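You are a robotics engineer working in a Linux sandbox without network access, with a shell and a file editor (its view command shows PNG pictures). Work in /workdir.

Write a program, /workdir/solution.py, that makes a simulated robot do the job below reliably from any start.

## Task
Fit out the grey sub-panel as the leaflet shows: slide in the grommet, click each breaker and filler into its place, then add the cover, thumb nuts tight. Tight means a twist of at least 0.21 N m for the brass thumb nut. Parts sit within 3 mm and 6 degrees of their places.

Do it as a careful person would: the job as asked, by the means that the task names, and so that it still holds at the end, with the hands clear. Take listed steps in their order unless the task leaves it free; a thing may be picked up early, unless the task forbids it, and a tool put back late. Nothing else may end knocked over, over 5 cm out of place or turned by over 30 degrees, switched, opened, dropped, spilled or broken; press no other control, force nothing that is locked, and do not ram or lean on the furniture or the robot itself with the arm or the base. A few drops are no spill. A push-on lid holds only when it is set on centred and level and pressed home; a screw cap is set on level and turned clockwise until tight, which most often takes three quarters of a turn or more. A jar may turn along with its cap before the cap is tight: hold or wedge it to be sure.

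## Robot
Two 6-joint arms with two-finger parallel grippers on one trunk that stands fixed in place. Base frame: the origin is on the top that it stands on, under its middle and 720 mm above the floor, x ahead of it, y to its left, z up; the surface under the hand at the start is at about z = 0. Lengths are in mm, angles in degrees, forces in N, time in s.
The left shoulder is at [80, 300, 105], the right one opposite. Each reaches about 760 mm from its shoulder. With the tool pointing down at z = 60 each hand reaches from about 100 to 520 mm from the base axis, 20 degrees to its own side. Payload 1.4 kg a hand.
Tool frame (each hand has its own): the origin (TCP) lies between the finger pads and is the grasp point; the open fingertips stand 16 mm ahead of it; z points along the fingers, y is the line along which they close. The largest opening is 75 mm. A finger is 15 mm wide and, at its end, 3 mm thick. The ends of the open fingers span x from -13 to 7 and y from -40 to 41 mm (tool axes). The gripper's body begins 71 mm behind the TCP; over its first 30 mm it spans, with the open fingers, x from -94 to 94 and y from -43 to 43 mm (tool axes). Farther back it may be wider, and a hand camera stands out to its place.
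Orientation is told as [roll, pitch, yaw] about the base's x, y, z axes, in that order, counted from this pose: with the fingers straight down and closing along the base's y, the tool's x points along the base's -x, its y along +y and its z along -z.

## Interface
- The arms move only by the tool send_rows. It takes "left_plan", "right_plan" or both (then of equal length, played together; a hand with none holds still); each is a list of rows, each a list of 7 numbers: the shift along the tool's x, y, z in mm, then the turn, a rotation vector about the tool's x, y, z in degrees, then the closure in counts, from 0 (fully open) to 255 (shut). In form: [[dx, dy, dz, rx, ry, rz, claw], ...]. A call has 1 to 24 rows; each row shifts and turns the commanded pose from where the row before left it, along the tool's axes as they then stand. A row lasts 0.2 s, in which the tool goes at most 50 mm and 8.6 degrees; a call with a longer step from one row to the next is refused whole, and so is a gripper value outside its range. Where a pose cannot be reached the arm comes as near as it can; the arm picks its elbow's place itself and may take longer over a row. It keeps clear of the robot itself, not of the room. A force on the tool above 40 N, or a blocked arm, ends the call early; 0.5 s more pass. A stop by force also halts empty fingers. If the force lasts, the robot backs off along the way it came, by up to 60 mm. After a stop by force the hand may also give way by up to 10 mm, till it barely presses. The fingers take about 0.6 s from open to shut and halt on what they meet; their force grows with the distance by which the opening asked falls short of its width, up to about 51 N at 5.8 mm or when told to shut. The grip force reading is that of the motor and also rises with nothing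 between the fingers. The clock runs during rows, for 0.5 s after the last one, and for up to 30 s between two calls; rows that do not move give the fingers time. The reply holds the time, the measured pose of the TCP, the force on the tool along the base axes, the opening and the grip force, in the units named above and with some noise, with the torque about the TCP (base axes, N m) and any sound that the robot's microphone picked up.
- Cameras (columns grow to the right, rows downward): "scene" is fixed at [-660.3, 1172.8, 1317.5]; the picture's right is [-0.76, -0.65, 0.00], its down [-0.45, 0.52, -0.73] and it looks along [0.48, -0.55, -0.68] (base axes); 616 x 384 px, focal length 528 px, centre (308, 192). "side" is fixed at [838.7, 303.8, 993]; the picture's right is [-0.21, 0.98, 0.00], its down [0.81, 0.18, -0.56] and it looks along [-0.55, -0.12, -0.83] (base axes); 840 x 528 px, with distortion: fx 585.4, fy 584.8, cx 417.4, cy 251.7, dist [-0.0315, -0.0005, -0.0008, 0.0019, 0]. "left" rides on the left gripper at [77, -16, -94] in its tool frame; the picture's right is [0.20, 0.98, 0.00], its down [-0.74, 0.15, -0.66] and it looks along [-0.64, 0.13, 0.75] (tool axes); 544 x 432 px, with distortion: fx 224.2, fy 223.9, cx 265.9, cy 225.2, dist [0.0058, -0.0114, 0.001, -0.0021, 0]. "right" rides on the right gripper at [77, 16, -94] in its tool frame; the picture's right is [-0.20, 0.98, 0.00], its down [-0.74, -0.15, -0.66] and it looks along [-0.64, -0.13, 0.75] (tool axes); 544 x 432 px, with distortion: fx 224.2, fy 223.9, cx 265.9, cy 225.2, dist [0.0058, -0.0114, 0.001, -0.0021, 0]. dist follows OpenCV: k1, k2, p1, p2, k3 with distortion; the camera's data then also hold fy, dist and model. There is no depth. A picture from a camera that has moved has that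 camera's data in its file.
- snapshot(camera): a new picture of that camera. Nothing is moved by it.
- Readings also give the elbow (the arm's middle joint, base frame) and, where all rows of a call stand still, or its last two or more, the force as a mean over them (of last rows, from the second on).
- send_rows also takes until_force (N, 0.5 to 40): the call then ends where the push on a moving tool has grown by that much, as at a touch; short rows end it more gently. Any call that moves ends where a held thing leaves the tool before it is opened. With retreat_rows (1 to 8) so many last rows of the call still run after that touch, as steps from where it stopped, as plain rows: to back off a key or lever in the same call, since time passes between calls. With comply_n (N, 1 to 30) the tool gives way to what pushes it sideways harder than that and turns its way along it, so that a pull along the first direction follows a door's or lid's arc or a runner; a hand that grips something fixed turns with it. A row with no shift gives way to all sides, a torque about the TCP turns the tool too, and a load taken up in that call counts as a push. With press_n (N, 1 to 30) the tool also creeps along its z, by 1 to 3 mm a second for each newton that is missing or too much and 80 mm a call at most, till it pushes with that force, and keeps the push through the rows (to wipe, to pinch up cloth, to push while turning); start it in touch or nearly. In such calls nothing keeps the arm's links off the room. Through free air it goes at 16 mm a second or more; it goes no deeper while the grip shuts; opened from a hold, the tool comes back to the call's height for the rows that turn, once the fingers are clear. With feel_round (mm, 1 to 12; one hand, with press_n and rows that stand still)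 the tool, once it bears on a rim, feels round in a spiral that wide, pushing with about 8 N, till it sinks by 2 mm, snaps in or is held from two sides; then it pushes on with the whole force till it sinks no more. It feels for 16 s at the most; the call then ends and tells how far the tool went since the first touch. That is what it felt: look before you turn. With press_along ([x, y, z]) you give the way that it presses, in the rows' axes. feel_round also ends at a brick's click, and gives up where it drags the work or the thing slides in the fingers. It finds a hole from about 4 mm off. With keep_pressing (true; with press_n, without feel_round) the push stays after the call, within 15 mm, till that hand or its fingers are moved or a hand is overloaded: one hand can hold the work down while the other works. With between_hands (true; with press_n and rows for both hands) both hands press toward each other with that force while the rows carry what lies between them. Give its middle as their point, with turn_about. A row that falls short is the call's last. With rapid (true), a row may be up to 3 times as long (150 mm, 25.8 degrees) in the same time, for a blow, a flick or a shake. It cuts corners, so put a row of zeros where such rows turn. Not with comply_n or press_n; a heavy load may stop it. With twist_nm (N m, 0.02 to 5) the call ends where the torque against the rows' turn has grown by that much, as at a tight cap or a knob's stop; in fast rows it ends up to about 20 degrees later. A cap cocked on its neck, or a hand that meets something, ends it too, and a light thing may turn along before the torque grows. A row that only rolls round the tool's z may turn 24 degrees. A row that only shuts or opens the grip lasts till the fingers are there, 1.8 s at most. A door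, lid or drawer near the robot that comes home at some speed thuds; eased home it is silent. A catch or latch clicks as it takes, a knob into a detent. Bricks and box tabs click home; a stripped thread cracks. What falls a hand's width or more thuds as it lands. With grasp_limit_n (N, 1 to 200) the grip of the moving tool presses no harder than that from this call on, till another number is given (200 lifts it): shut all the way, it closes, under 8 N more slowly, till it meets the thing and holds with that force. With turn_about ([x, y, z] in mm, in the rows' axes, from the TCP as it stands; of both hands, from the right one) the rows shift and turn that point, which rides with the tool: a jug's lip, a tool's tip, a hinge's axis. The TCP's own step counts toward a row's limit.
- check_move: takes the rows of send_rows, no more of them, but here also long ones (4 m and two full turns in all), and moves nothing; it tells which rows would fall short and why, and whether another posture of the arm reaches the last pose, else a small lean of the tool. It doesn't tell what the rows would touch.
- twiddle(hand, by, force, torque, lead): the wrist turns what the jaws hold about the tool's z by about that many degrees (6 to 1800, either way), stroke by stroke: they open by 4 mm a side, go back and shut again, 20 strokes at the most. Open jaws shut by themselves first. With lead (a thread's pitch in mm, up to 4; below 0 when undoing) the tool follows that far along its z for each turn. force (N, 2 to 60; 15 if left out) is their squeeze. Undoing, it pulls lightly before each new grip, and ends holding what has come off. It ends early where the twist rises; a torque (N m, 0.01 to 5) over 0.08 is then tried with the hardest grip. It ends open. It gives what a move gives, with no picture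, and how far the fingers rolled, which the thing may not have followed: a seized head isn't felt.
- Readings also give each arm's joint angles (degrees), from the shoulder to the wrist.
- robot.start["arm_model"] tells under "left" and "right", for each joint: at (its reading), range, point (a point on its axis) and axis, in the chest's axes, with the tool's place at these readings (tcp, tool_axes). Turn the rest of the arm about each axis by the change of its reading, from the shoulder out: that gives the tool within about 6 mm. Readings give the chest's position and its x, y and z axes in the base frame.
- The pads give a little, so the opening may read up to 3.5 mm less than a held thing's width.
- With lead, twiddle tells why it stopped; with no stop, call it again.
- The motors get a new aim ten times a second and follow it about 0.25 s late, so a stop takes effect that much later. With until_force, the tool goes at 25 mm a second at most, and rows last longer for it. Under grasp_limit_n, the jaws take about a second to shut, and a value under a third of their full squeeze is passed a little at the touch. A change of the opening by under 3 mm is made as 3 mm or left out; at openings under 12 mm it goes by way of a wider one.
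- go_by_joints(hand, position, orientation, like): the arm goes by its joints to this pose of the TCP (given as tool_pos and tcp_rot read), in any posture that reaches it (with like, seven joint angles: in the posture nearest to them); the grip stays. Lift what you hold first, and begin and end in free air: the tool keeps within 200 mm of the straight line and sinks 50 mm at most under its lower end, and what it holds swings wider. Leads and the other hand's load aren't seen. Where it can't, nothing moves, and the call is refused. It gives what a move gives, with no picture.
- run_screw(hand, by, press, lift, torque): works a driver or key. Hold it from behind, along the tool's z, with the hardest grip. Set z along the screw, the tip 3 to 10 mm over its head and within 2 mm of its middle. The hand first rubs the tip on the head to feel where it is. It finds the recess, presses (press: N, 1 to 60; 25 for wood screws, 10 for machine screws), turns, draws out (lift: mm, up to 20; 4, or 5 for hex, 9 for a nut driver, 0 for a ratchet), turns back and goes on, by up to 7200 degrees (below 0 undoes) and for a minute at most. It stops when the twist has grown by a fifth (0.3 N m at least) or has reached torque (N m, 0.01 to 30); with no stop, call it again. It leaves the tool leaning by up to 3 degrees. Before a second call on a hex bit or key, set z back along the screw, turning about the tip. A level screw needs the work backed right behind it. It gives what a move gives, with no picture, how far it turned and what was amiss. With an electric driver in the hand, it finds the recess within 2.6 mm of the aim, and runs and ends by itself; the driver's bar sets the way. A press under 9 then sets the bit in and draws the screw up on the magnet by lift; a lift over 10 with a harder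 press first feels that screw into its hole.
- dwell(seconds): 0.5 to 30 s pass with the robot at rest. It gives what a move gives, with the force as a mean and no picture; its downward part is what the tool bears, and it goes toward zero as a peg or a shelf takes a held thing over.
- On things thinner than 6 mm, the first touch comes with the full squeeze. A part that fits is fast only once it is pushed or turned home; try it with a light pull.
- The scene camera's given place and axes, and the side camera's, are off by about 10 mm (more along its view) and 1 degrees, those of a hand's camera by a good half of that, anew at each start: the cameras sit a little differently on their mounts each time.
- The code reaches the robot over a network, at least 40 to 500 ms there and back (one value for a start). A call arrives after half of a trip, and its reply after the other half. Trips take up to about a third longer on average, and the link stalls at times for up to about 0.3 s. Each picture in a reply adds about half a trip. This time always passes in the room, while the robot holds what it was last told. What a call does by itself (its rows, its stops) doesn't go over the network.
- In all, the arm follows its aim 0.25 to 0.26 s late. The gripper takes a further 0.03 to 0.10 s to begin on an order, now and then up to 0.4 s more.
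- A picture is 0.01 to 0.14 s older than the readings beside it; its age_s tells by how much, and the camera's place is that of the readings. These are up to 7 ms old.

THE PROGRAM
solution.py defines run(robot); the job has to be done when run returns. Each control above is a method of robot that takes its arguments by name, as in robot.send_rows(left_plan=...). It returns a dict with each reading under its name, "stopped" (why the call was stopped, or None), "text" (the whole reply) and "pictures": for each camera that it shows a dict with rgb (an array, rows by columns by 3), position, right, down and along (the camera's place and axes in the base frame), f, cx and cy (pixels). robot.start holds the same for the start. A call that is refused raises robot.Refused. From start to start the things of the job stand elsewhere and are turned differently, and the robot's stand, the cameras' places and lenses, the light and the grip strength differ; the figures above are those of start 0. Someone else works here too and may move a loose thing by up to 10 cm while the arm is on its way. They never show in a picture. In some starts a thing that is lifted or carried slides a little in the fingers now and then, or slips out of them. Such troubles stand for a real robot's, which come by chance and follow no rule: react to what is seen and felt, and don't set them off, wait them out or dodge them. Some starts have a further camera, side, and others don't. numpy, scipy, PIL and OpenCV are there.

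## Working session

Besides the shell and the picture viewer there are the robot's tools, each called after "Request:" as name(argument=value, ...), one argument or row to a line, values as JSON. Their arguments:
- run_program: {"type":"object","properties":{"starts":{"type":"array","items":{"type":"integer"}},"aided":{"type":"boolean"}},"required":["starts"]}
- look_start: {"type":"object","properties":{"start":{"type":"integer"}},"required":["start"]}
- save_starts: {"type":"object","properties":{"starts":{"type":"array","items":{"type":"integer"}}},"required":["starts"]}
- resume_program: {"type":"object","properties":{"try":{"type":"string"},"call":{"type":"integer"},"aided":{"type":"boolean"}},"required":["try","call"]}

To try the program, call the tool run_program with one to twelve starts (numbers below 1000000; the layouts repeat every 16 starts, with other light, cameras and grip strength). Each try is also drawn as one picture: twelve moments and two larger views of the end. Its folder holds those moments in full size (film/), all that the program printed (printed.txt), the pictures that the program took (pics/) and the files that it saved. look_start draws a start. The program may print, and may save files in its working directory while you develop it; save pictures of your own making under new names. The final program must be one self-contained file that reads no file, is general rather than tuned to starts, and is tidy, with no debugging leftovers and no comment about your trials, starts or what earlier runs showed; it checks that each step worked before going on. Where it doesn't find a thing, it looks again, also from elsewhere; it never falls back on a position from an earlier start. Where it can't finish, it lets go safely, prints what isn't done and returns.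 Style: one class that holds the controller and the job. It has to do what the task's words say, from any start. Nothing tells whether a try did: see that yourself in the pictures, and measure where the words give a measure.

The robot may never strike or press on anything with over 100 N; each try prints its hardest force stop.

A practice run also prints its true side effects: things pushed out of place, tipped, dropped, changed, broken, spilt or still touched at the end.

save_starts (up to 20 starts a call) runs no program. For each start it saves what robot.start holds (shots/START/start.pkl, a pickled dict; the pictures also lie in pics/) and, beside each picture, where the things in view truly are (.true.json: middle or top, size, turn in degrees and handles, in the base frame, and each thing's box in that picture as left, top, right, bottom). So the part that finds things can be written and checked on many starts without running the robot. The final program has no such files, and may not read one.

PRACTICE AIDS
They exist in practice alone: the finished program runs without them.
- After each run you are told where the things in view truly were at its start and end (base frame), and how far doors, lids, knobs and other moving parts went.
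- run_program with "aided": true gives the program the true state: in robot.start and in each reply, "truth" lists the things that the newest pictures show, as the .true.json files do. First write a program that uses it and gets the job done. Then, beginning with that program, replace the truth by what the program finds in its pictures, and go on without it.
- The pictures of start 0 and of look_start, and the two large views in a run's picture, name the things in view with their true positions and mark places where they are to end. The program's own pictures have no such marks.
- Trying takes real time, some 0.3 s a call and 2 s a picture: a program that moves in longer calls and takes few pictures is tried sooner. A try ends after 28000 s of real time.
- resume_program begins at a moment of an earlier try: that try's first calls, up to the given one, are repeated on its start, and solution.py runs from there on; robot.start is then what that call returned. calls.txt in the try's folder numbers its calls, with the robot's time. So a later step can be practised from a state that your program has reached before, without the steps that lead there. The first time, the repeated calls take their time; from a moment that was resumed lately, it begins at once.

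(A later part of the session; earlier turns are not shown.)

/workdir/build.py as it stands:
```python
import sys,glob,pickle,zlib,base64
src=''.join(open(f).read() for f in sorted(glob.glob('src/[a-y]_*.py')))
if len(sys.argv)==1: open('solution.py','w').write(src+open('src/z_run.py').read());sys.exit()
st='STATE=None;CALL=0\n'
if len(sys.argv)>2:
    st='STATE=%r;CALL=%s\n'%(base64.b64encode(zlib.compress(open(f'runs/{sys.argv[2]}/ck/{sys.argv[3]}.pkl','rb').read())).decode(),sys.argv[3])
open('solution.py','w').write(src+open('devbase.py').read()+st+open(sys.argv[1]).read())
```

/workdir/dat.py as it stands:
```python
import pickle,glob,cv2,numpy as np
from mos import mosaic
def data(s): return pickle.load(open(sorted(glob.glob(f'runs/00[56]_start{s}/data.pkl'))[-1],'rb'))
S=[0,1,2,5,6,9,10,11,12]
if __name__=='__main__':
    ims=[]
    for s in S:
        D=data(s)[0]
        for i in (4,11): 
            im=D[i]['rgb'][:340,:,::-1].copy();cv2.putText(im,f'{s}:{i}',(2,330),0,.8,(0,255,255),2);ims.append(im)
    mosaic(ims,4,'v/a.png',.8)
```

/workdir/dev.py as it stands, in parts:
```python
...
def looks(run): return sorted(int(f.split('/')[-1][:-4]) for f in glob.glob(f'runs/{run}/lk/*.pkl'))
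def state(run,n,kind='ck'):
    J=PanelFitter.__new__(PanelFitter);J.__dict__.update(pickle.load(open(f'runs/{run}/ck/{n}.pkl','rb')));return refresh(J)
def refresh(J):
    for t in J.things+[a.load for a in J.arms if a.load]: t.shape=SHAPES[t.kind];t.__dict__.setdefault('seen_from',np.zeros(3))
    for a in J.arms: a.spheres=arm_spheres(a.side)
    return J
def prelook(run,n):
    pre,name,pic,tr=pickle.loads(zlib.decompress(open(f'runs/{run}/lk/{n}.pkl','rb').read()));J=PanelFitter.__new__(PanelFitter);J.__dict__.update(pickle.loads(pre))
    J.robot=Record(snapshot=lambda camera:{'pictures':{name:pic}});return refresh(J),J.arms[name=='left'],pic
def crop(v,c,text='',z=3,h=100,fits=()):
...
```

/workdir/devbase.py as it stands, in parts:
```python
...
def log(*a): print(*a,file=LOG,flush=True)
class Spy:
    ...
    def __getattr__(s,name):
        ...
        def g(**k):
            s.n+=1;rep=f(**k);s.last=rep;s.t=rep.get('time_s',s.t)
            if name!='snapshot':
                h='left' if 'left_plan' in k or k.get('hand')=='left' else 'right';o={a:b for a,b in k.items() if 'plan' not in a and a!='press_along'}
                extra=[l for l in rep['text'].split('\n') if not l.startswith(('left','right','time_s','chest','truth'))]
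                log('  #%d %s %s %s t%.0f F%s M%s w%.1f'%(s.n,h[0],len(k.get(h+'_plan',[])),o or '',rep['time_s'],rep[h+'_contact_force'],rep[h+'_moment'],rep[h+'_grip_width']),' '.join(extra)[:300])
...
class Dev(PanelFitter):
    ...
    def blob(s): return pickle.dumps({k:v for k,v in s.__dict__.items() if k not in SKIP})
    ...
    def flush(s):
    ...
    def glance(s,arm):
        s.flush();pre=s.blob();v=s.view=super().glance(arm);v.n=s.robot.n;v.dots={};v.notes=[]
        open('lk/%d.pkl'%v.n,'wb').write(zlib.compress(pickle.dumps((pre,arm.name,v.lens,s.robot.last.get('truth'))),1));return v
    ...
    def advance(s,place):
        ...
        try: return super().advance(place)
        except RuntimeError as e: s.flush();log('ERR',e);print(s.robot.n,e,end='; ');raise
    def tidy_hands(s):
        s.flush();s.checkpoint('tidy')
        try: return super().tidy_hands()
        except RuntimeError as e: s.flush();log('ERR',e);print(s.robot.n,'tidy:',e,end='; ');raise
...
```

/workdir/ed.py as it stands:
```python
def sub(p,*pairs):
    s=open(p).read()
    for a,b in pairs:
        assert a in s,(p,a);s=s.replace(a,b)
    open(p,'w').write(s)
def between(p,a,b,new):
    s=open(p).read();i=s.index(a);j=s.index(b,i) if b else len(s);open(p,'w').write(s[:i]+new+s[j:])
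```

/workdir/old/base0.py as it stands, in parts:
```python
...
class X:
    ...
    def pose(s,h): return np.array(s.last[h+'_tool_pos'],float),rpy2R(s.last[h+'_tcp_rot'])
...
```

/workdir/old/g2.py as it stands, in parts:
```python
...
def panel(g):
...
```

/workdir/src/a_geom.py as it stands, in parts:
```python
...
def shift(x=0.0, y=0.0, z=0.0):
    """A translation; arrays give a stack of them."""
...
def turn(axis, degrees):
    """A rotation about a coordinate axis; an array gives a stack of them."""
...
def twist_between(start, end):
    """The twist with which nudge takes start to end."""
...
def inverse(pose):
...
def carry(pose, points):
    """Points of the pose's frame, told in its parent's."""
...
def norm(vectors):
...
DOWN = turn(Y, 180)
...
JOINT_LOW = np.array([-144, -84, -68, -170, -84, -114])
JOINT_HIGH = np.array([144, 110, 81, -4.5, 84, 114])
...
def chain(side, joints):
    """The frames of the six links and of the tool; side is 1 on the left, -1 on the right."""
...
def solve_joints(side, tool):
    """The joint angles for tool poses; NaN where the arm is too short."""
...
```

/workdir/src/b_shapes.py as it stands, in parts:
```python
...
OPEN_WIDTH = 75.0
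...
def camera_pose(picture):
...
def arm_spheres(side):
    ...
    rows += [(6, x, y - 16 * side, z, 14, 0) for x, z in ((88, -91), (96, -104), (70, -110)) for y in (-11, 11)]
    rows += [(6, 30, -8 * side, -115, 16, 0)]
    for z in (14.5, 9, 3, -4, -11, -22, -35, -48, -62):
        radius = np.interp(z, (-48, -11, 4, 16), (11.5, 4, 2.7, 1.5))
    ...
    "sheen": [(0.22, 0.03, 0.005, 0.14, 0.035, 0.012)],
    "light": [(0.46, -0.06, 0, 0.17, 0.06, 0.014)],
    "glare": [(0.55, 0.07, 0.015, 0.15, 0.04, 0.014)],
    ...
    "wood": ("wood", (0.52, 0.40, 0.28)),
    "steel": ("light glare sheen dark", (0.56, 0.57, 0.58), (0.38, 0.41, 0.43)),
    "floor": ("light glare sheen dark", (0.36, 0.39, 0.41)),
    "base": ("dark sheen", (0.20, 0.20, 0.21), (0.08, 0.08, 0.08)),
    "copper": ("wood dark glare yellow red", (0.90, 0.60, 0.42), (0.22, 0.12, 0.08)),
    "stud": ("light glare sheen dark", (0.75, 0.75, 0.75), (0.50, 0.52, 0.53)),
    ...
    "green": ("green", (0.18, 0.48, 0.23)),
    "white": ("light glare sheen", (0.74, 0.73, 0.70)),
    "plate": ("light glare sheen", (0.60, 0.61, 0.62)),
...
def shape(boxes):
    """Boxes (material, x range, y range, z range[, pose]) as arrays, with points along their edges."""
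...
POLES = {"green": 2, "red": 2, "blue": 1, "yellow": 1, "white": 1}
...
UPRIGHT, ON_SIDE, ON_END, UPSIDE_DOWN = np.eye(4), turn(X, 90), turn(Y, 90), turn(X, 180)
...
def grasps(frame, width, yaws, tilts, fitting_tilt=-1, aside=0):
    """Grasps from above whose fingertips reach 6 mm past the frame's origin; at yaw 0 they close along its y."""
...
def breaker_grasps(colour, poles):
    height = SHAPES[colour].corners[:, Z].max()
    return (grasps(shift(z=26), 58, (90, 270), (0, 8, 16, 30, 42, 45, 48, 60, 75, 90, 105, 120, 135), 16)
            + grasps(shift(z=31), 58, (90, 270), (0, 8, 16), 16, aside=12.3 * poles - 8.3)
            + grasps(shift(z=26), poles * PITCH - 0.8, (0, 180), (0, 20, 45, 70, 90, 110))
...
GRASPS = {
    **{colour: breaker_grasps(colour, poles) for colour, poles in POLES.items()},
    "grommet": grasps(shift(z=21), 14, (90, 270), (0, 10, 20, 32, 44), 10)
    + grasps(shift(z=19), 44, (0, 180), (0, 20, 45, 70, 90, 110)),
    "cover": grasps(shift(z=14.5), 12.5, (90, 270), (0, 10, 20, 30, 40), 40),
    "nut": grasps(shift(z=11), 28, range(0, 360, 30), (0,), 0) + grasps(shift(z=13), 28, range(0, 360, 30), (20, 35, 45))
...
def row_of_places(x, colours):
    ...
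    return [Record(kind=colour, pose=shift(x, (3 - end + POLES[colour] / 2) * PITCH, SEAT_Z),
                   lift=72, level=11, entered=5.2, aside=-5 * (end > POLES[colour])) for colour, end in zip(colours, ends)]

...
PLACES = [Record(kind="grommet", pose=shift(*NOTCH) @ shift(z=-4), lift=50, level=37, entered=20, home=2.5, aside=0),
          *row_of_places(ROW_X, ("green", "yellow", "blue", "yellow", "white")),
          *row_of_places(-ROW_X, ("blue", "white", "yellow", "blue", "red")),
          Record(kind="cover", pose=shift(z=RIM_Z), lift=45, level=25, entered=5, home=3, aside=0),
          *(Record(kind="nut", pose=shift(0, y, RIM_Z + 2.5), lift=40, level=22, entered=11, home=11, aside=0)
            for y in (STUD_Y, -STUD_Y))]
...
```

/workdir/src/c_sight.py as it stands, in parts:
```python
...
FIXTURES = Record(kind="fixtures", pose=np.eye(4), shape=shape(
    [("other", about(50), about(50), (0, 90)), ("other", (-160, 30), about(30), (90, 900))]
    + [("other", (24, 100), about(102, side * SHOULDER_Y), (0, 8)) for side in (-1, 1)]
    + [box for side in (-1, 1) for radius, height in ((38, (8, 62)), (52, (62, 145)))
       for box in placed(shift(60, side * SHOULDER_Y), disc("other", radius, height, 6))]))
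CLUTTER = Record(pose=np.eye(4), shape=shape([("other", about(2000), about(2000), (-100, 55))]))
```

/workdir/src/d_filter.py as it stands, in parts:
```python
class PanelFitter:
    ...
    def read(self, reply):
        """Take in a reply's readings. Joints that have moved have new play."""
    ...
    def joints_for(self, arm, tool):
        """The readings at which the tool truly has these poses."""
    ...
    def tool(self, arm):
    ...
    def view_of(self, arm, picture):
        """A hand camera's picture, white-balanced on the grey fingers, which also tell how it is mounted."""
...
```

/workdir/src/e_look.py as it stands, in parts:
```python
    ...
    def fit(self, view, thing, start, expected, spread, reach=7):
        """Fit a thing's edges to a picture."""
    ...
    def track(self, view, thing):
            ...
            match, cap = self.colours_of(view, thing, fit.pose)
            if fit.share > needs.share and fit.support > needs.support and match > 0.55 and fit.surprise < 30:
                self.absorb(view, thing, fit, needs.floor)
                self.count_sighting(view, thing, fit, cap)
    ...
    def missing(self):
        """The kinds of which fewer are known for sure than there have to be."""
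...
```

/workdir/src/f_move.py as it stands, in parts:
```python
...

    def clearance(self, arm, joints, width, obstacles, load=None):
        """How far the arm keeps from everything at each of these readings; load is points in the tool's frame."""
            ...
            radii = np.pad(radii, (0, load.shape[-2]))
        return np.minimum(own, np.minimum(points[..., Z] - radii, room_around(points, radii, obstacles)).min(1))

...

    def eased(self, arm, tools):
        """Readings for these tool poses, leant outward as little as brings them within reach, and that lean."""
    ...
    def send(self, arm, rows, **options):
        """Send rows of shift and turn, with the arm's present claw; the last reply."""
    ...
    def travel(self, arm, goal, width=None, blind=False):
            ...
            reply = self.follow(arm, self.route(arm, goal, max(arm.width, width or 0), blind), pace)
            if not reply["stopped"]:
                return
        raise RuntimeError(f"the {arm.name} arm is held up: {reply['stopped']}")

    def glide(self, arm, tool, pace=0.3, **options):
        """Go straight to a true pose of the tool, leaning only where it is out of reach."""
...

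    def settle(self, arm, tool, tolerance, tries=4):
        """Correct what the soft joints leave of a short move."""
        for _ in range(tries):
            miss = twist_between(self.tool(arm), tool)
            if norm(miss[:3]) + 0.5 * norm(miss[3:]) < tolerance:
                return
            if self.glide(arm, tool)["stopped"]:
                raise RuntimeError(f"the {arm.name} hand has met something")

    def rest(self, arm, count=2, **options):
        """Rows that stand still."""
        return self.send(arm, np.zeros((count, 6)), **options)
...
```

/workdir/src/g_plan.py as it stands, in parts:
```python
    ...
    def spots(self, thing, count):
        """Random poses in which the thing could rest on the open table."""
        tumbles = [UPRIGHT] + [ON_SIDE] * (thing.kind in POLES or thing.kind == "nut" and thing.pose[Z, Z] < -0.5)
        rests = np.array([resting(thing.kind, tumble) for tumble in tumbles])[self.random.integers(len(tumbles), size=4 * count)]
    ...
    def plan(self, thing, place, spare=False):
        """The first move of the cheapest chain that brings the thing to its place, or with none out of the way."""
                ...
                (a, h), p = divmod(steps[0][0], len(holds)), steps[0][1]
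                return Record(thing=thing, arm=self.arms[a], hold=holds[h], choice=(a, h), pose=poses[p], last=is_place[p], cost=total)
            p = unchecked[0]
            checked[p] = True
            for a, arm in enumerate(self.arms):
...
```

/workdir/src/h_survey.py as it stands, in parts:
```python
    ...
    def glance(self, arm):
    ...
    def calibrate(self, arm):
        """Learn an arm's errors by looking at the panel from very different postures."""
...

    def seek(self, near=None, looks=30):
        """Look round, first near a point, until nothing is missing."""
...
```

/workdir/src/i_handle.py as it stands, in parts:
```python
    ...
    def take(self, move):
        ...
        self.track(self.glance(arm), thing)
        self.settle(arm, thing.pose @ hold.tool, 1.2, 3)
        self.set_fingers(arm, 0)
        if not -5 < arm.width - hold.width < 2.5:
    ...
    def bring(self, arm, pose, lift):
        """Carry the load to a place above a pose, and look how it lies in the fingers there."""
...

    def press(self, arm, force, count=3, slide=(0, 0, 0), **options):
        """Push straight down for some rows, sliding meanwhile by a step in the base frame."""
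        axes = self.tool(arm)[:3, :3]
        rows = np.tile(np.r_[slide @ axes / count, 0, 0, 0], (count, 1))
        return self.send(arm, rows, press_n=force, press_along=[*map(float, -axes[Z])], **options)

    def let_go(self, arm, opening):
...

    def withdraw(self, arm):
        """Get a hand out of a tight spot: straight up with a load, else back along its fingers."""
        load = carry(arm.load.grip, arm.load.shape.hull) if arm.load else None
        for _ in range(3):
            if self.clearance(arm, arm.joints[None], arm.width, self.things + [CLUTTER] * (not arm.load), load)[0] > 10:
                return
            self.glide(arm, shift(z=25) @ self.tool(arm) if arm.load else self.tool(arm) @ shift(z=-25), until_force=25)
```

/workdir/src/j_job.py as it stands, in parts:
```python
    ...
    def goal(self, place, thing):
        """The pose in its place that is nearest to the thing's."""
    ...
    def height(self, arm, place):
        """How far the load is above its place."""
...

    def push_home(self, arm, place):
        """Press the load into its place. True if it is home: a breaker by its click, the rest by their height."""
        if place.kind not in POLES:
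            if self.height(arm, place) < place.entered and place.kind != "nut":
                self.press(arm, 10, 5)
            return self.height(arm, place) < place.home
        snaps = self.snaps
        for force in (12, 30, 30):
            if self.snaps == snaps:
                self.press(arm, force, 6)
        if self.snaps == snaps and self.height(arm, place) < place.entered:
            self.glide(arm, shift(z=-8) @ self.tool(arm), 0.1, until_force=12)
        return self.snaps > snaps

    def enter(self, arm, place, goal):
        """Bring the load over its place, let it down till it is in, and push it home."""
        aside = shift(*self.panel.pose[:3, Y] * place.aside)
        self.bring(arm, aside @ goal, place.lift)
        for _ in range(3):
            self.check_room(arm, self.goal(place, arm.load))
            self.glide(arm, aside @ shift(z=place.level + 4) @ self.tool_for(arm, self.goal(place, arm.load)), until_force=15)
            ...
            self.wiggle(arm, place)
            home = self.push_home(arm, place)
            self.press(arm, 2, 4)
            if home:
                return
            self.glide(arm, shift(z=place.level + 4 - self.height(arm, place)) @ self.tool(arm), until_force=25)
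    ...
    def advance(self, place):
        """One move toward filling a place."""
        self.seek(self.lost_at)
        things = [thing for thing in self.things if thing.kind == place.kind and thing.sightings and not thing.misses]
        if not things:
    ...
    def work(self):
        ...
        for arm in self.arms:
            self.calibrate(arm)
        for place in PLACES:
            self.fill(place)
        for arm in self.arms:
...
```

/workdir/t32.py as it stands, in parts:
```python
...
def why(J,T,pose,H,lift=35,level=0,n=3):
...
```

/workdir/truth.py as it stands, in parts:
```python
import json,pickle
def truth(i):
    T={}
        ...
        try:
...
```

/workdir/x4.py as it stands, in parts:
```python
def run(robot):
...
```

View /workdir/v/a.png

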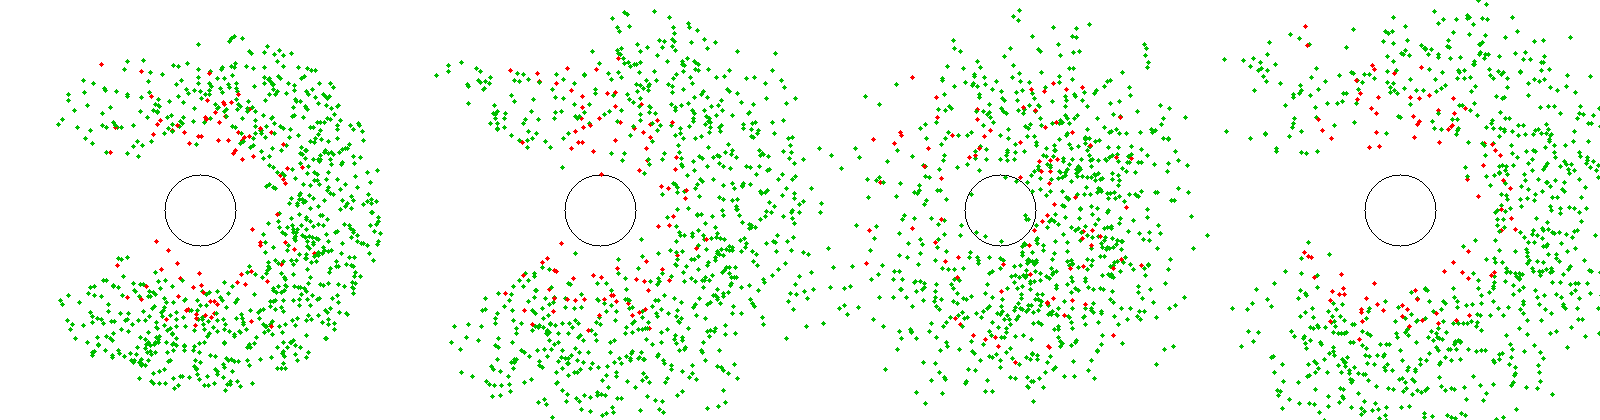

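```bash
cd /workdir; grep -h -o "PLACED.*" runs/016*/log.txt | sed 's/array//; s/  */ /g' | cut -c8-; python3 - <<'E'
import re,glob,numpy as np
for f in sorted(glob.glob('/workdir/runs/01[16]_*/log.txt')):
    F=[np.linalg.norm(eval(m.group(1))) for m in re.finditer(r'#\d+ [rl] \d+  t\d+ F(\[.*?\]).* w7[45]',open(f).read())]
    if F: print(f[14:-8],np.percentile(F,[50,90,99]).round(0),end='; ')
E
```

```text
grommet ('0.74', ([-0.5, -0.4, -0.3, 0.2, 0.4, -0.7])) match 0.99
green ('0.81', ([ 0. , -0.3, 0.5, 0.7, -1.6, -0. ])) match 0.86
yellow ('0.91', ([-0.1, 0.7, 1.1, 0.2, -1.3, 0.3])) match 0.86
blue ('0.77', ([-0. , 0.7, 1. , -1.1, -0.6, -0.2])) match 0.83
yellow ('0.83', ([-0. , 1. , 1.3, -0.9, -1.6, -0.3])) match 0.86
grommet ('0.68', ([-0.5, 0.1, -1.2, -0.6, 0.3, 0.1])) match 0.98
green ('0.80', ([ 0.3, 1. , 0. , 0.8, -0.9, -0.5])) match 0.89
yellow ('0.80', ([ 0.6, -0.4, -1.3, -0.2, -0.8, -0.3])) match 0.86
blue ('0.93', ([ 0.4, 0.7, -0.3, 1. , -1.2, 0.1])) match 0.85
yellow ('0.93', ([ 1.1, -0.1, 0.4, -0.9, -1.7, 0.4])) match 0.87
white ('0.80', ([ 1.1, 1. , 0.3, 0.2, -1.3, 0.6])) match 0.94
blue ('0.94', ([ 0.3, 0.4, -0.2, 1.1, -0.7, -0. ])) match 0.90
grommet ('0.72', ([-1. , 0.4, -2.6, 0.5, -0.1, -0.5])) match 0.97
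green ('0.85', ([ 0.3, 1. , -0.5, 1.2, -1. , -0.1])) match 0.88
yellow ('0.91', ([-0.3, 0.2, 0.4, -1. , -0.7, -0.1])) match 0.85
blue ('0.90', ([-0.3, -0.2, 0.5, -2.3, -0.6, 0. ])) match 0.81
yellow ('0.79', ([-0.3, 0.9, 0.4, -1.1, -0.4, -0.1])) match 0.84
white ('0.83', ([ 0. , 0.9, 0.3, -0.4, -0.9, 0.4])) match 0.91
blue ('0.87', ([-0.3, 0.1, 0.1, 0.6, -0.7, 0.5])) match 0.85
grommet ('0.72', ([-0.9, 0.1, 0.1, 0.6, -0.5, -0.4])) match 0.99
green ('0.87', ([ 0.3, 0.5, -0.8, 0.7, -1.3, -0.3])) match 0.87
yellow ('0.90', ([ 0.9, 0.2, -0.7, -0.6, -1.1, -0. ])) match 0.83
blue ('0.86', ([ 0.1, -0.4, -1.4, 0.3, -1.2, -0.7])) match 0.86
yellow ('0.91', ([ 0.9, -0.3, 0.1, -1.4, -1.6, -0.2])) match 0.89
white ('0.81', ([ 0.1, -0.7, 0.1, -1.2, -1.4, -0.2])) match 0.92
blue ('0.87', ([-0. , 0.2, -0.9, 0.5, -0.3, -0.3])) match 0.89
white ('0.99', ([ 0.5, 1. , -0.1, -0. , -0.9, 0.1])) match 0.92
yellow ('0.88', ([ 0.7, 0.3, -0.3, -0.8, -0.9, -1.1])) match 0.88
blue ('0.84', ([ 0.7, -1.1, 0.7, -3.4, -0.3, 0.4])) match 0.87
red ('0.81', ([ 0.5, 0.3, -0.9, 1.3, -0.7, -0.2])) match 0.86
cover ('0.92', ([ 0.5, -0.3, 1. , -0. , -0.2, -0.1])) match 0.93
016_start0 [ 1.  4. 11.]; 016_start1 [ 1.  4. 33.]; 016_start10 [1. 4. 8.]; 016_start5 [ 1.  3. 30.]; 
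```

```bash
cd /workdir; cat > e1.py <<'E'
from ed import *
sub('src/b_shapes.py',
('''    rows += [(6, 30, -8 * side, -115, 16, 0)]
''','''    rows += [(6, 30, -8 * side, -115, 16, 0)] + [(6, -88, y, -61, 12.3, 0) for y in (-46, -23, 0, 23, 46)]
'''),
('''    "light": [''','''    "shade": [(-0.25, 0.06, 0.003, 0.22, 0.03, 0.01)],
    "light": ['''),
('"light glare sheen dark','"light glare sheen shade dark'),('"dark sheen"','"dark shade sheen"'),('"light glare sheen"','"light glare sheen shade"'),
('"wood dark glare yellow red"','"wood dark shade glare yellow red"'),
('''(0, 8, 16, 30, 42, 45, 48, 60, 75, 90, 105, 120, 135), 16)
''','''(0, 8, 16, 30, 60, 75, 90, 105, 120, 135), 16)
            + grasps(shift(z=30), 58, (90, 270), (37, 42, 45, 48, 53))
'''))
sub('src/e_look.py',
('''            if fit.share > needs.share and fit.support > needs.support and match > 0.55 and fit.surprise < 30:
''','''            coloured = match > (0.35 if thing.sightings > 1 and fit.share > 0.62 else 0.55)
            if fit.share > needs.share and fit.support > needs.support and coloured and fit.surprise < 30:
'''))
sub('src/f_move.py',
('''            if not reply["stopped"]:
                return
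        raise RuntimeError(f"the {arm.name} arm is held up: {reply['stopped']}")
''','''            if not reply["stopped"] and np.abs(arm.joints - goal).max() < 8:
                return
        raise RuntimeError(f"the {arm.name} arm is held up")
'''),
('''    def eased(self, arm, tools):''','''    def allowed(self, arm, tool):
        """Whether the robot lets the tool go to a pose; it keeps a margin of its own from its feet."""
        joints = self.joints_for(arm, tool)
        if self.clearance(arm, joints[None], OPEN_WIDTH, [FIXTURES], floor=-np.inf)[0] > 25:
            return True
        row = twist_between(np.eye(4), inverse(chain(arm.side, arm.joints)[6]) @ chain(arm.side, joints)[6])
        return "no clear posture" not in self.robot.check_move(**{arm.name + "_plan": [[*map(float, row), arm.claw]]})["text"]

    def eased(self, arm, tools):'''),
('obstacles, load=None):','obstacles, load=None, floor=0):'),
('np.minimum(points[..., Z] - radii, room','np.minimum(points[..., Z] - radii - floor, room'))
between('src/f_move.py','    def settle(','    def rest(','''    def settle(self, arm, tool, tolerance, tries=4):
        """Correct what the soft joints leave of a short move; how far off the tool stays."""
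        for tries_left in range(tries, -1, -1):
            miss = twist_between(self.tool(arm), tool)
            if norm(miss[:3]) + 0.5 * norm(miss[3:]) < tolerance or not tries_left:
                return norm(miss[:3])
            reply = self.glide(arm, tool)
            if reply["stopped"] or norm(reply[arm.name + "_contact_force"]) > 18:
                raise RuntimeError(f"the {arm.name} hand has met something")

''')
sub('src/g_plan.py',
('''[ON_SIDE] * (thing.kind in POLES or thing.kind == "nut" and thing.pose[Z, Z] < -0.5)''','''[ON_SIDE] * int(thing.kind in POLES or thing.kind == "nut" and thing.pose[Z, Z] < -0.5)'''),
('''                return Record(thing=thing, arm=self.arms[a], hold=holds[h], choice=(a, h), pose=poses[p], last=is_place[p], cost=total)
            p = unchecked[0]
''','''                barred = [end for end in (0, p) if not self.allowed(self.arms[a], poses[end] @ grips[h])]
                if not barred:
                    return Record(thing=thing, arm=self.arms[a], hold=holds[h], choice=(a, h), pose=poses[p], last=is_place[p], cost=total)
                costs[barred, a, h] = np.inf
                continue
            p = unchecked[0]
'''))
sub('src/i_handle.py',
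('''        self.settle(arm, thing.pose @ hold.tool, 1.2, 3)
''','''        if self.settle(arm, thing.pose @ hold.tool, 1.2, 3) > 5:
            raise RuntimeError(f"the fingers do not get to the {thing.kind}")
'''),
('''    def press(self, arm, force, count=3, slide=(0, 0, 0), **options):
        """Push straight down for some rows, sliding meanwhile by a step in the base frame."""
        axes = self.tool(arm)[:3, :3]
        rows = np.tile(np.r_[slide @ axes / count, 0, 0, 0], (count, 1))
        return self.send(arm, rows, press_n=force, press_along=[*map(float, -axes[Z])], **options)
''','''    def press(self, arm, force, count=3, slide=(0, 0, 0), swing=(0, 0, 0)):
        """Push straight down for some rows, sliding and turning meanwhile by a step in the base frame."""
        axes = self.tool(arm)[:3, :3]
        rows = np.tile(np.r_[slide @ axes, swing @ axes] / count, (count, 1))
        return self.send(arm, rows, press_n=force, press_along=[*map(float, -axes[Z])])
'''))
between('src/i_handle.py','    def withdraw(',None,'''    def withdraw(self, arm):
        """Get a hand out of a tight spot: back along its fingers if it is empty and can, else straight up."""
        load = carry(arm.load.grip, arm.load.shape.hull) if arm.load else None
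        for _ in range(3):
            ways = np.array([self.tool(arm) @ shift(z=-25)] * (not arm.load) + [shift(z=25) @ self.tool(arm)])
            ways = ways[np.isfinite(self.eased(arm, ways)[0]).all(1)]
            room = self.clearance(arm, arm.joints[None], arm.width, self.things + [CLUTTER] * (not arm.load), load)[0]
            if room < 10 and len(ways):
                self.glide(arm, ways[0], until_force=25)
''')
between('src/j_job.py','    def push_home(','    def enter(','''    def push_home(self, arm, place):
        """Press the load into its place, and ease off. True if it is home: a breaker by its click, the rest by their height."""
        snaps = self.snaps
        if place.kind in POLES:
            for force, count in ((12, 5), (30, 8), (30, 14)):
                if self.snaps == snaps:
                    self.press(arm, force, count, swing=twist_between(arm.load.pose, self.goal(place, arm.load))[3:] * (1, 1, 0))
            for _ in range(2):
                if self.snaps == snaps and self.height(arm, place) < place.entered:
                    self.glide(arm, shift(z=-8) @ self.tool(arm), 0.1, until_force=8)
        elif place.kind != "nut" and self.height(arm, place) < place.entered:
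            self.press(arm, 10, 5)
        low = self.height(arm, place) < place.home
        self.press(arm, 2, 5)
        return self.snaps > snaps if place.kind in POLES else low

''')
sub('src/j_job.py',
('''            home = self.push_home(arm, place)
            self.press(arm, 2, 4)
            if home:
''','''            if self.push_home(arm, place):
'''),
('''        self.seek(self.lost_at)
''','''        self.seek(self.lost_at, 10)
        if place.kind in self.missing():
            self.seek(None, 25)
'''),
('''            self.calibrate(arm)
''','''            self.calibrate(arm)
        self.seek(None, 40)
'''))
sub('src/b_shapes.py',('entered=5.2, aside','entered=5.2, home=2, aside'))
sub('src/h_survey.py',('def seek(self, near=None, looks=30)','def seek(self, near, looks)'))
sub('dev.py',('def refresh(J):\n','def refresh(J):\n    if not hasattr(J,"robot"): J.robot=Record()\n    J.robot.check_move=lambda **k:{"text":""}\n'))
sub('devbase.py',("            if name!='snapshot':","            if name=='check_move': log('  #%d check'%s.n,'no clear posture' not in rep['text'])\n            elif name!='snapshot':"),
("if not l.startswith(('left','right','time_s','chest','truth'))]","if not l.startswith(('left_','right_','time_s','chest','truth','stops so','left joints','right joints'))]"),
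("except RuntimeError as e: s.flush();log('ERR',e);print(s.robot.n,e,end='; ');raise","except RuntimeError as e:\n            s.flush();log('ERR',e);print(s.robot.n,e,end='; ');s.robot.errors=s.robot.__dict__.get('errors',0)+1\n            if s.robot.errors>MAXERR: raise KeyError('too many')\n            raise"),
("SKIP=","MAXERR=5\nSKIP="))
E
python3 e1.py; grep -n "snaps" src/*.py | head -20; cat t31.py
```

```text
src/d_filter.py:14:        self.snaps = 0
src/d_filter.py:30:        self.snaps += "snap" in reply.get("text", "")
src/h_survey.py:5:        return self.view_of(arm, self.robot.snapshot(camera=arm.name)["pictures"][arm.name])
src/j_job.py:33:        snaps = self.snaps
src/j_job.py:36:                if self.snaps == snaps:
src/j_job.py:39:                if self.snaps == snaps and self.height(arm, place) < place.entered:
src/j_job.py:45:        return self.snaps > snaps if place.kind in POLES else low
from dev import *
def surveyed(s,keep=False):
    d=sorted(glob.glob(f'runs/011_start{s}/ck/*.pkl'),key=lambda f:int(f.split('/')[-1][:-4]))
    J=state(f'011_start{s}',d[-1].split('/')[-1][:-4]);J.things=[J.panel] if not keep else J.things
    if keep: return J
    P=J.panel.pose
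    for k,T in true_things(s):
        if T[1,3]>P[1,3]-700 and k!='leaflet': t=J.add(J.arms[0],k,T,(1,1,1));t.sightings=3
    t=J.add(J.arms[0],'leaflet',shift(522,P[1,3]),(1,1,1));t.sightings=3
    return J
if __name__=='__main__':
  for s in map(int,sys.argv[1:]):
    J=surveyed(s,1);o=[]
    for t in [t for t in J.things if t.kind not in("panel","leaflet")]:
        pl=[p for p in PLACES if p.kind==t.kind][0];t0=time.time();m=J.plan(t,J.goal(pl),pl.lift,pl.level)
        o.append('%s:%s'%(t.kind[:3],'%.0f'%m.cost if m else 'NONE%s'%carry(t.pose,t.shape.middle[None])[0,:2].round()))
    print(s,len(J.things),J.panel.pose[:2,3].round(),' '.join(o),'%.1fs'%(time.time()-t0),flush=True)
```

```bash
cd /workdir; cat > e2.py <<'E'
from ed import *
sub('src/d_filter.py',('self.snaps = 0','self.clicked = False'),('self.snaps += "snap"','self.clicked |= "snap"'))
sub('src/j_job.py',('        snaps = self.snaps\n',''),('self.snaps == snaps','not self.clicked'),('self.snaps > snaps','self.clicked'),
('''        self.bring(arm, aside @ goal, place.lift)
''','''        self.bring(arm, aside @ goal, place.lift)
        self.clicked = False
'''))
E
python3 e2.py; cat > t44.py <<'E'
from dev import *
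for run in ('016_start5','016_start0'):
  o=[]
  for n in looks(run)[::2]:
    J,arm,pic=prelook(run,n);w=twist_between(chain(arm.side,arm.joints)[6]@arm.given_mount,camera_pose(pic));o.append((norm(w[:3]),norm(w[3:])))
  print(np.percentile(o,[50,90,99,100],axis=0).T)
E
python3 t44.py; cat > t31.py <<'E'
from dev import *
def surveyed(s):
    d=sorted(glob.glob(f'runs/011_start{s}/ck/*.pkl'),key=lambda f:int(f.split('/')[-1][:-4]))
    return state(f'011_start{s}',d[-1].split('/')[-1][:-4])
if __name__=='__main__':
  for s in map(int,sys.argv[1:]):
    J=surveyed(s);o=[]
    for t in [t for t in J.things if t.kind not in("panel","leaflet")]:
        pl=[p for p in PLACES if p.kind==t.kind][0];t0=time.time();m=J.plan(t,pl);sp=''
        if not m: m=J.plan(t,pl,True);sp='*'
        o.append('%s:%s'%(t.kind[:3],'%.0f'%m.cost+sp if m else 'NONE%s'%carry(t.pose,t.shape.middle[None])[0,:2].round()))
    print(s,len(J.things),J.panel.pose[:2,3].round(),' '.join(o),'%.1fs'%(time.time()-t0),flush=True)
E
export OMP_NUM_THREADS=1 OPENBLAS_NUM_THREADS=1; ls -d runs/011*; (python3 t31.py 0 1 2 4 5 6 > o1.txt 2>&1 & python3 t31.py 7 9 10 11 12 > o2.txt 2>&1; wait); cat o1.txt o2.txt
```

```text
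[[0.66 0.95 1.83 1.85]
 [0.09 0.15 0.21 0.22]]
[[0.88 1.92 2.24 2.29]
 [0.14 0.2  0.26 0.28]]
runs/011_start1
runs/011_start11
runs/011_start13
runs/011_start14
runs/011_start2
runs/011_start3
runs/011_start4
runs/011_start5
runs/011_start6
runs/011_start7
runs/011_start8
runs/011_start9
Traceback (most recent call last):
  File "/workdir/t31.py", line 7, in <module>
    J=surveyed(s);o=[]
  File "/workdir/t31.py", line 4, in surveyed
    return state(f'011_start{s}',d[-1].split('/')[-1][:-4])
                                 ~^^^^
IndexError: list index out of range
7 16 [296. 134.] whi:27 yel:30 blu:31 yel:28 red:23 blu:33 gre:23 nut:18 gro:11 whi:21 yel:33 cov:8 blu:NONE[ 148. -316.] 0.9s
9 16 [ 279. -266.] cov:8 yel:NONE[ 126. -281.] blu:29 blu:36 nut:NONE[493.  -4.] gro:20 nut:18 yel:33 whi:NONE[ 512. -627.] blu:28 whi:26 yel:28 gre:29 red:25 0.7s
Traceback (most recent call last):
  File "/workdir/t31.py", line 7, in <module>
    J=surveyed(s);o=[]
  File "/workdir/t31.py", line 4, in surveyed
    return state(f'011_start{s}',d[-1].split('/')[-1][:-4])
                                 ~^^^^
IndexError: list index out of range
```

```bash
cd /workdir; export OMP_NUM_THREADS=1 OPENBLAS_NUM_THREADS=1; (python3 t31.py 1 2 3 4 5 6 > o1.txt 2>&1 & python3 t31.py 8 11 13 14 > o2.txt 2>&1; wait); cat o1.txt o2.txt; python3 - <<'E'
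from dev import *
for lean in (0,10,20,30,35,40,45,50):
    r=np.arange(300,800,2.);q=solve_joints(-1,shift(60+r,-300,20)@turn(Y,-lean)@DOWN);ok=((q>JOINT_LOW+1)&(q<JOINT_HIGH-1)).all(1);print(lean,r[ok].max(),end='; ')
E
cat t32.py; grep -n "snapshot" -B2 -A3 x1.py gather.py | head -30
```

```text
1 16 [ 295. -162.] blu:28 blu:27 red:20 blu:28 whi:26 cov:12 yel:30 nut:8 gro:17 whi:29 yel:29 yel:28 gre:28 nut:18 0.4s
2 16 [297. 346.] gre:28 blu:8 whi:29 yel:19 blu:31 whi:27 yel:28 blu:29 red:27 cov:8 gro:18 nut:17 nut:NONE[248. 857.] yel:29 2.5s
3 16 [291. 145.] gre:27 red:30 cov:8 blu:33 yel:33 whi:25 whi:29 yel:31 gro:9 nut:9 blu:35 blu:33 yel:33 nut:NONE[138. 610.] 0.5s
4 16 [305. -67.] blu:28 whi:31 yel:31 yel:27 blu:29 gre:20 blu:NONE[ 162. -291.] red:27 yel:28 nut:9 gro:NONE[377. 364.] gro:NONE[379. 363.] whi:19 cov:11 3.3s
5 16 [ 294. -258.] blu:32 cov:8 gro:19 nut:8 whi:32 nut:NONE[460. 242.] yel:30 yel:29 red:33 gre:22 yel:26 whi:27 blu:20 blu:28 0.5s
6 16 [293.  45.] blu:22 whi:26 yel:30 gre:34 blu:32 yel:31 blu:20 yel:30 red:27 whi:22 cov:8 nut:9 gro:9 nut:8 0.3s
8 16 [308. 135.] blu:34 yel:31 whi:29 yel:32 red:31 blu:27 gre:33 cov:8 nut:8 gro:10 blu:34 whi:26 yel:28 nut:9 0.2s
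11 17 [ 288. -261.] yel:20 gre:31 whi:17 red:8 blu:26 whi:28 blu:28 yel:28 nut:NONE[141. 299.] blu:35 yel:31 cov:8 nut:21 gro:19 nut:NONE[289. 278.] 0.6s
13 17 [285. 142.] gre:29 blu:31 cov:8 yel:26 whi:28 yel:31 blu:31 nut:8 nut:9 blu:31 whi:29 yel:20 gro:9 red:28 0.7s
14 16 [286. 137.] yel:30 whi:21 gre:29 nut:17 gro:19 nut:9 red:22 blu:22 yel:31 yel:29 blu:35 blu:18 cov:8 3.1s
0 460.0; 10 506.0; 20 550.0; 30 594.0; 35 616.0; 40 638.0; 45 660.0; 50 678.0; from t31 import *
def why(J,T,pose,H,lift=35,level=0,n=3):
    for arm in J.arms:
        tools=pose@np.array([h.tool for h in H]);q=J.joints_for(arm,tools);sl=J.slack(arm,q);ok=np.flatnonzero(sl>-5)
        ok=ok[np.isfinite(q[ok]).all(1)]
        if not len(ok): continue
        w=np.array([H[i].opening for i in ok]);obs=J.obstacles(None,skip=[T])[:]+[]
        obs=[o for o in obs if o is not FIXTURES]+[Record(kind='fix%d'%i,pose=np.eye(4),shape=shape([b])) for i,b in enumerate(FIXTURES.shape.boxes)]
        c=np.array([J.clearance(arm,q[ok],w,ob) for ob in [[]]+[[x] for x in obs]]);cs=J.station_costs(arm,T,pose,[H[i] for i in ok],lift,level)
        for i in np.argsort(-c.min(0))[:n]: print('   %s t%d w%d room %.1f by %s c%.0f sl%.0f'%(arm.name[0],H[ok[i]].tilt,H[ok[i]].width,c[:,i].min(),(['self']+[getattr(x,'kind','wall') for x in obs])[c[:,i].argmin()],cs[i],sl[ok[i]]),q[ok[i]].round(),tools[ok[i],:3,2])
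if __name__=='__main__':
  for s,xy in [(4,(159,-288)),(4,(436,-71)),(9,(143,-279)),(11,(147,299))]:
    J=surveyed(s);T=min(J.things,key=lambda t:norm(carry(t.pose,t.shape.middle[None])[0,:2]-xy))
    H=[h for h in GRASPS[T.kind] if (T.pose@h.tool)[2,2]<-.45];print(s,T.kind,xy,len(H),'long axis',T.pose[:2,0]);why(J,T,T.pose,H)
  J=surveyed(9);T=[t for t in J.things if t.kind=='grommet'][0]
  for g in J.goal(PLACES[0]): print('goal',g[:3,3]);why(J,T,g,GRASPS['grommet'],50,37,4)
gather.py-42-        return True
gather.py-43-    def shot(s,h,tag):
gather.py:44:        r=s.r.snapshot(camera=h);d=dict(r['pictures'][h]);d.update(hand=h,tag=tag,read={k:v for k,v in s.last.items() if k not in('pictures','text')},truth=r.get('truth'),way=getattr(s,'way',None));s.data.append(d)
gather.py-45-        if tag=='cal' and len(s.data)%3==0:
gather.py-46-            d['later']={k:v for k,v in s.r.dwell(seconds=1).items() if k not in('pictures','text')}
gather.py-47-    def run(s):
```

```bash
cd /workdir; export OMP_NUM_THREADS=1 OPENBLAS_NUM_THREADS=1; sed -i 's/obs=J.obstacles(None,skip=\[T\])\[:\]+\[\]/obs=J.obstacles(None,T)/' t32.py; between() { :; }; python3 - <<'E'
from t32 import *
for s,xy in [(2,(248,857)),(3,(138,610)),(5,(460,242)),(11,(289,278)),(4,(377,364)),(9,(493,-4)),(9,(512,-627))]:
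    J=surveyed(s);T=min(J.things,key=lambda t:norm(carry(t.pose,t.shape.middle[None])[0,:2]-xy))
    H=[h for h in GRASPS[T.kind] if (T.pose@h.tool)[2,2]<-.65];print(s,T.kind,xy,len(H),'sight',T.sightings,'up',T.pose[2,:3],'near',[(t.kind,int(norm(t.pose[:2,3]-xy))) for t in J.things if t is not T and norm(t.pose[:2,3]-xy)<150]);why(J,T,T.pose,H,n=2)
E
```

```text
2 nut (248, 857) 4 sight 2 up [0. 1. 0.] near [('nut', 91)]
   l t135 w28 room 5.5 by self c0 sl52 [ 66.  45. -16. -72.  17.  15.] [ 0.    0.71 -0.71]
3 nut (138, 610) 4 sight 2 up [0. 1. 0.] near [('grommet', 134)]
   l t135 w28 room -11.5 by grommet cinf sl23 [ 81. -11.  58. -92. -15. -15.] [ 0.34  0.62 -0.71]
5 nut (460, 242) 4 sight 3 up [0. 1. 0.] near []
   l t45 w28 room 5.5 by self c1 sl47 [-18.  12.  34. -82.  30.  34.] [ 0.63  0.32 -0.71]
11 nut (289, 278) 4 sight 4 up [0. 1. 0.] near [('nut', 148), ('nut', 0), ('grommet', 126)]
   r t45 w28 room 5.5 by self cinf sl39 [ 71.  52. -29. -69. -11. -14.] [ 0.41  0.58 -0.71]
   l t45 w28 room 5.5 by self cinf sl28 [-30. -10.  53. -49.  44.  81.] [ 0.41  0.58 -0.71]
   l t45 w28 room -13.4 by cover cinf sl26 [-47.   7.  55. -50.  42. -75.] [ 0.41  0.58 -0.71]
4 grommet (377, 364) 28 sight 2 up [0. 0. 1.] near [('nut', 75), ('grommet', 2)]
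   l t0 w44 room 10.0 by grommet cinf sl7 [ 19.  12.  24. -31.   4. 107.] [-0.  0. -1.]
   l t20 w44 room 10.0 by grommet cinf sl18 [ 30.  12.  31. -39. -16.  96.] [ 0.19 -0.28 -0.94]
9 nut (493, -4) 4 sight 2 up [0. 1. 0.] near []
   r t135 w28 room 5.5 by self c0 sl73 [ 34.  31.   8. -88.   7.   2.] [ 0.53  0.47 -0.71]
   l t135 w28 room 5.5 by self cinf sl5 [-44.  67. -61. -10.  46.  86.] [ 0.53  0.47 -0.71]
   l t135 w28 room -13.4 by cover cinf sl8 [-51.  70. -54. -13.  46. -84.] [ 0.53  0.47 -0.71]
9 white (512, -627) 32 sight 3 up [0. 1. 0.] near []
   r t140 w54 room -0.8 by leaflet cinf sl57 [-36.  41. -11. -73.   6.   5.] [ 0.58 -0.29 -0.77]
```

```bash
cd /workdir; cat > e3.py <<'E'
from ed import *
sub('src/h_survey.py',('''        return self.view_of(arm, self.robot.snapshot(camera=arm.name)["pictures"][arm.name])
''','''        reply = self.robot.snapshot(camera=arm.name)
        self.read(reply)
        return self.view_of(arm, reply["pictures"][arm.name])
'''))
sub('devbase.py',("s.flush();pre=s.blob();v=s.view=super().glance(arm);v.n","s.flush();rep=s.robot.snapshot(camera=arm.name);s.read(rep);pre=s.blob();v=s.view=s.view_of(arm,rep['pictures'][arm.name]);v.n"))
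sub('dev.py',("    J.robot=Record(snapshot=lambda camera:{'pictures':{name:pic}});","    J.robot=Record(snapshot=lambda camera:{'pictures':{name:pic}});J.read=lambda r:None;J.truth=tr;"))
E
python3 e3.py; python3 build.py x4.py; python3 -c "import solution"
```

```text
(no output)
```

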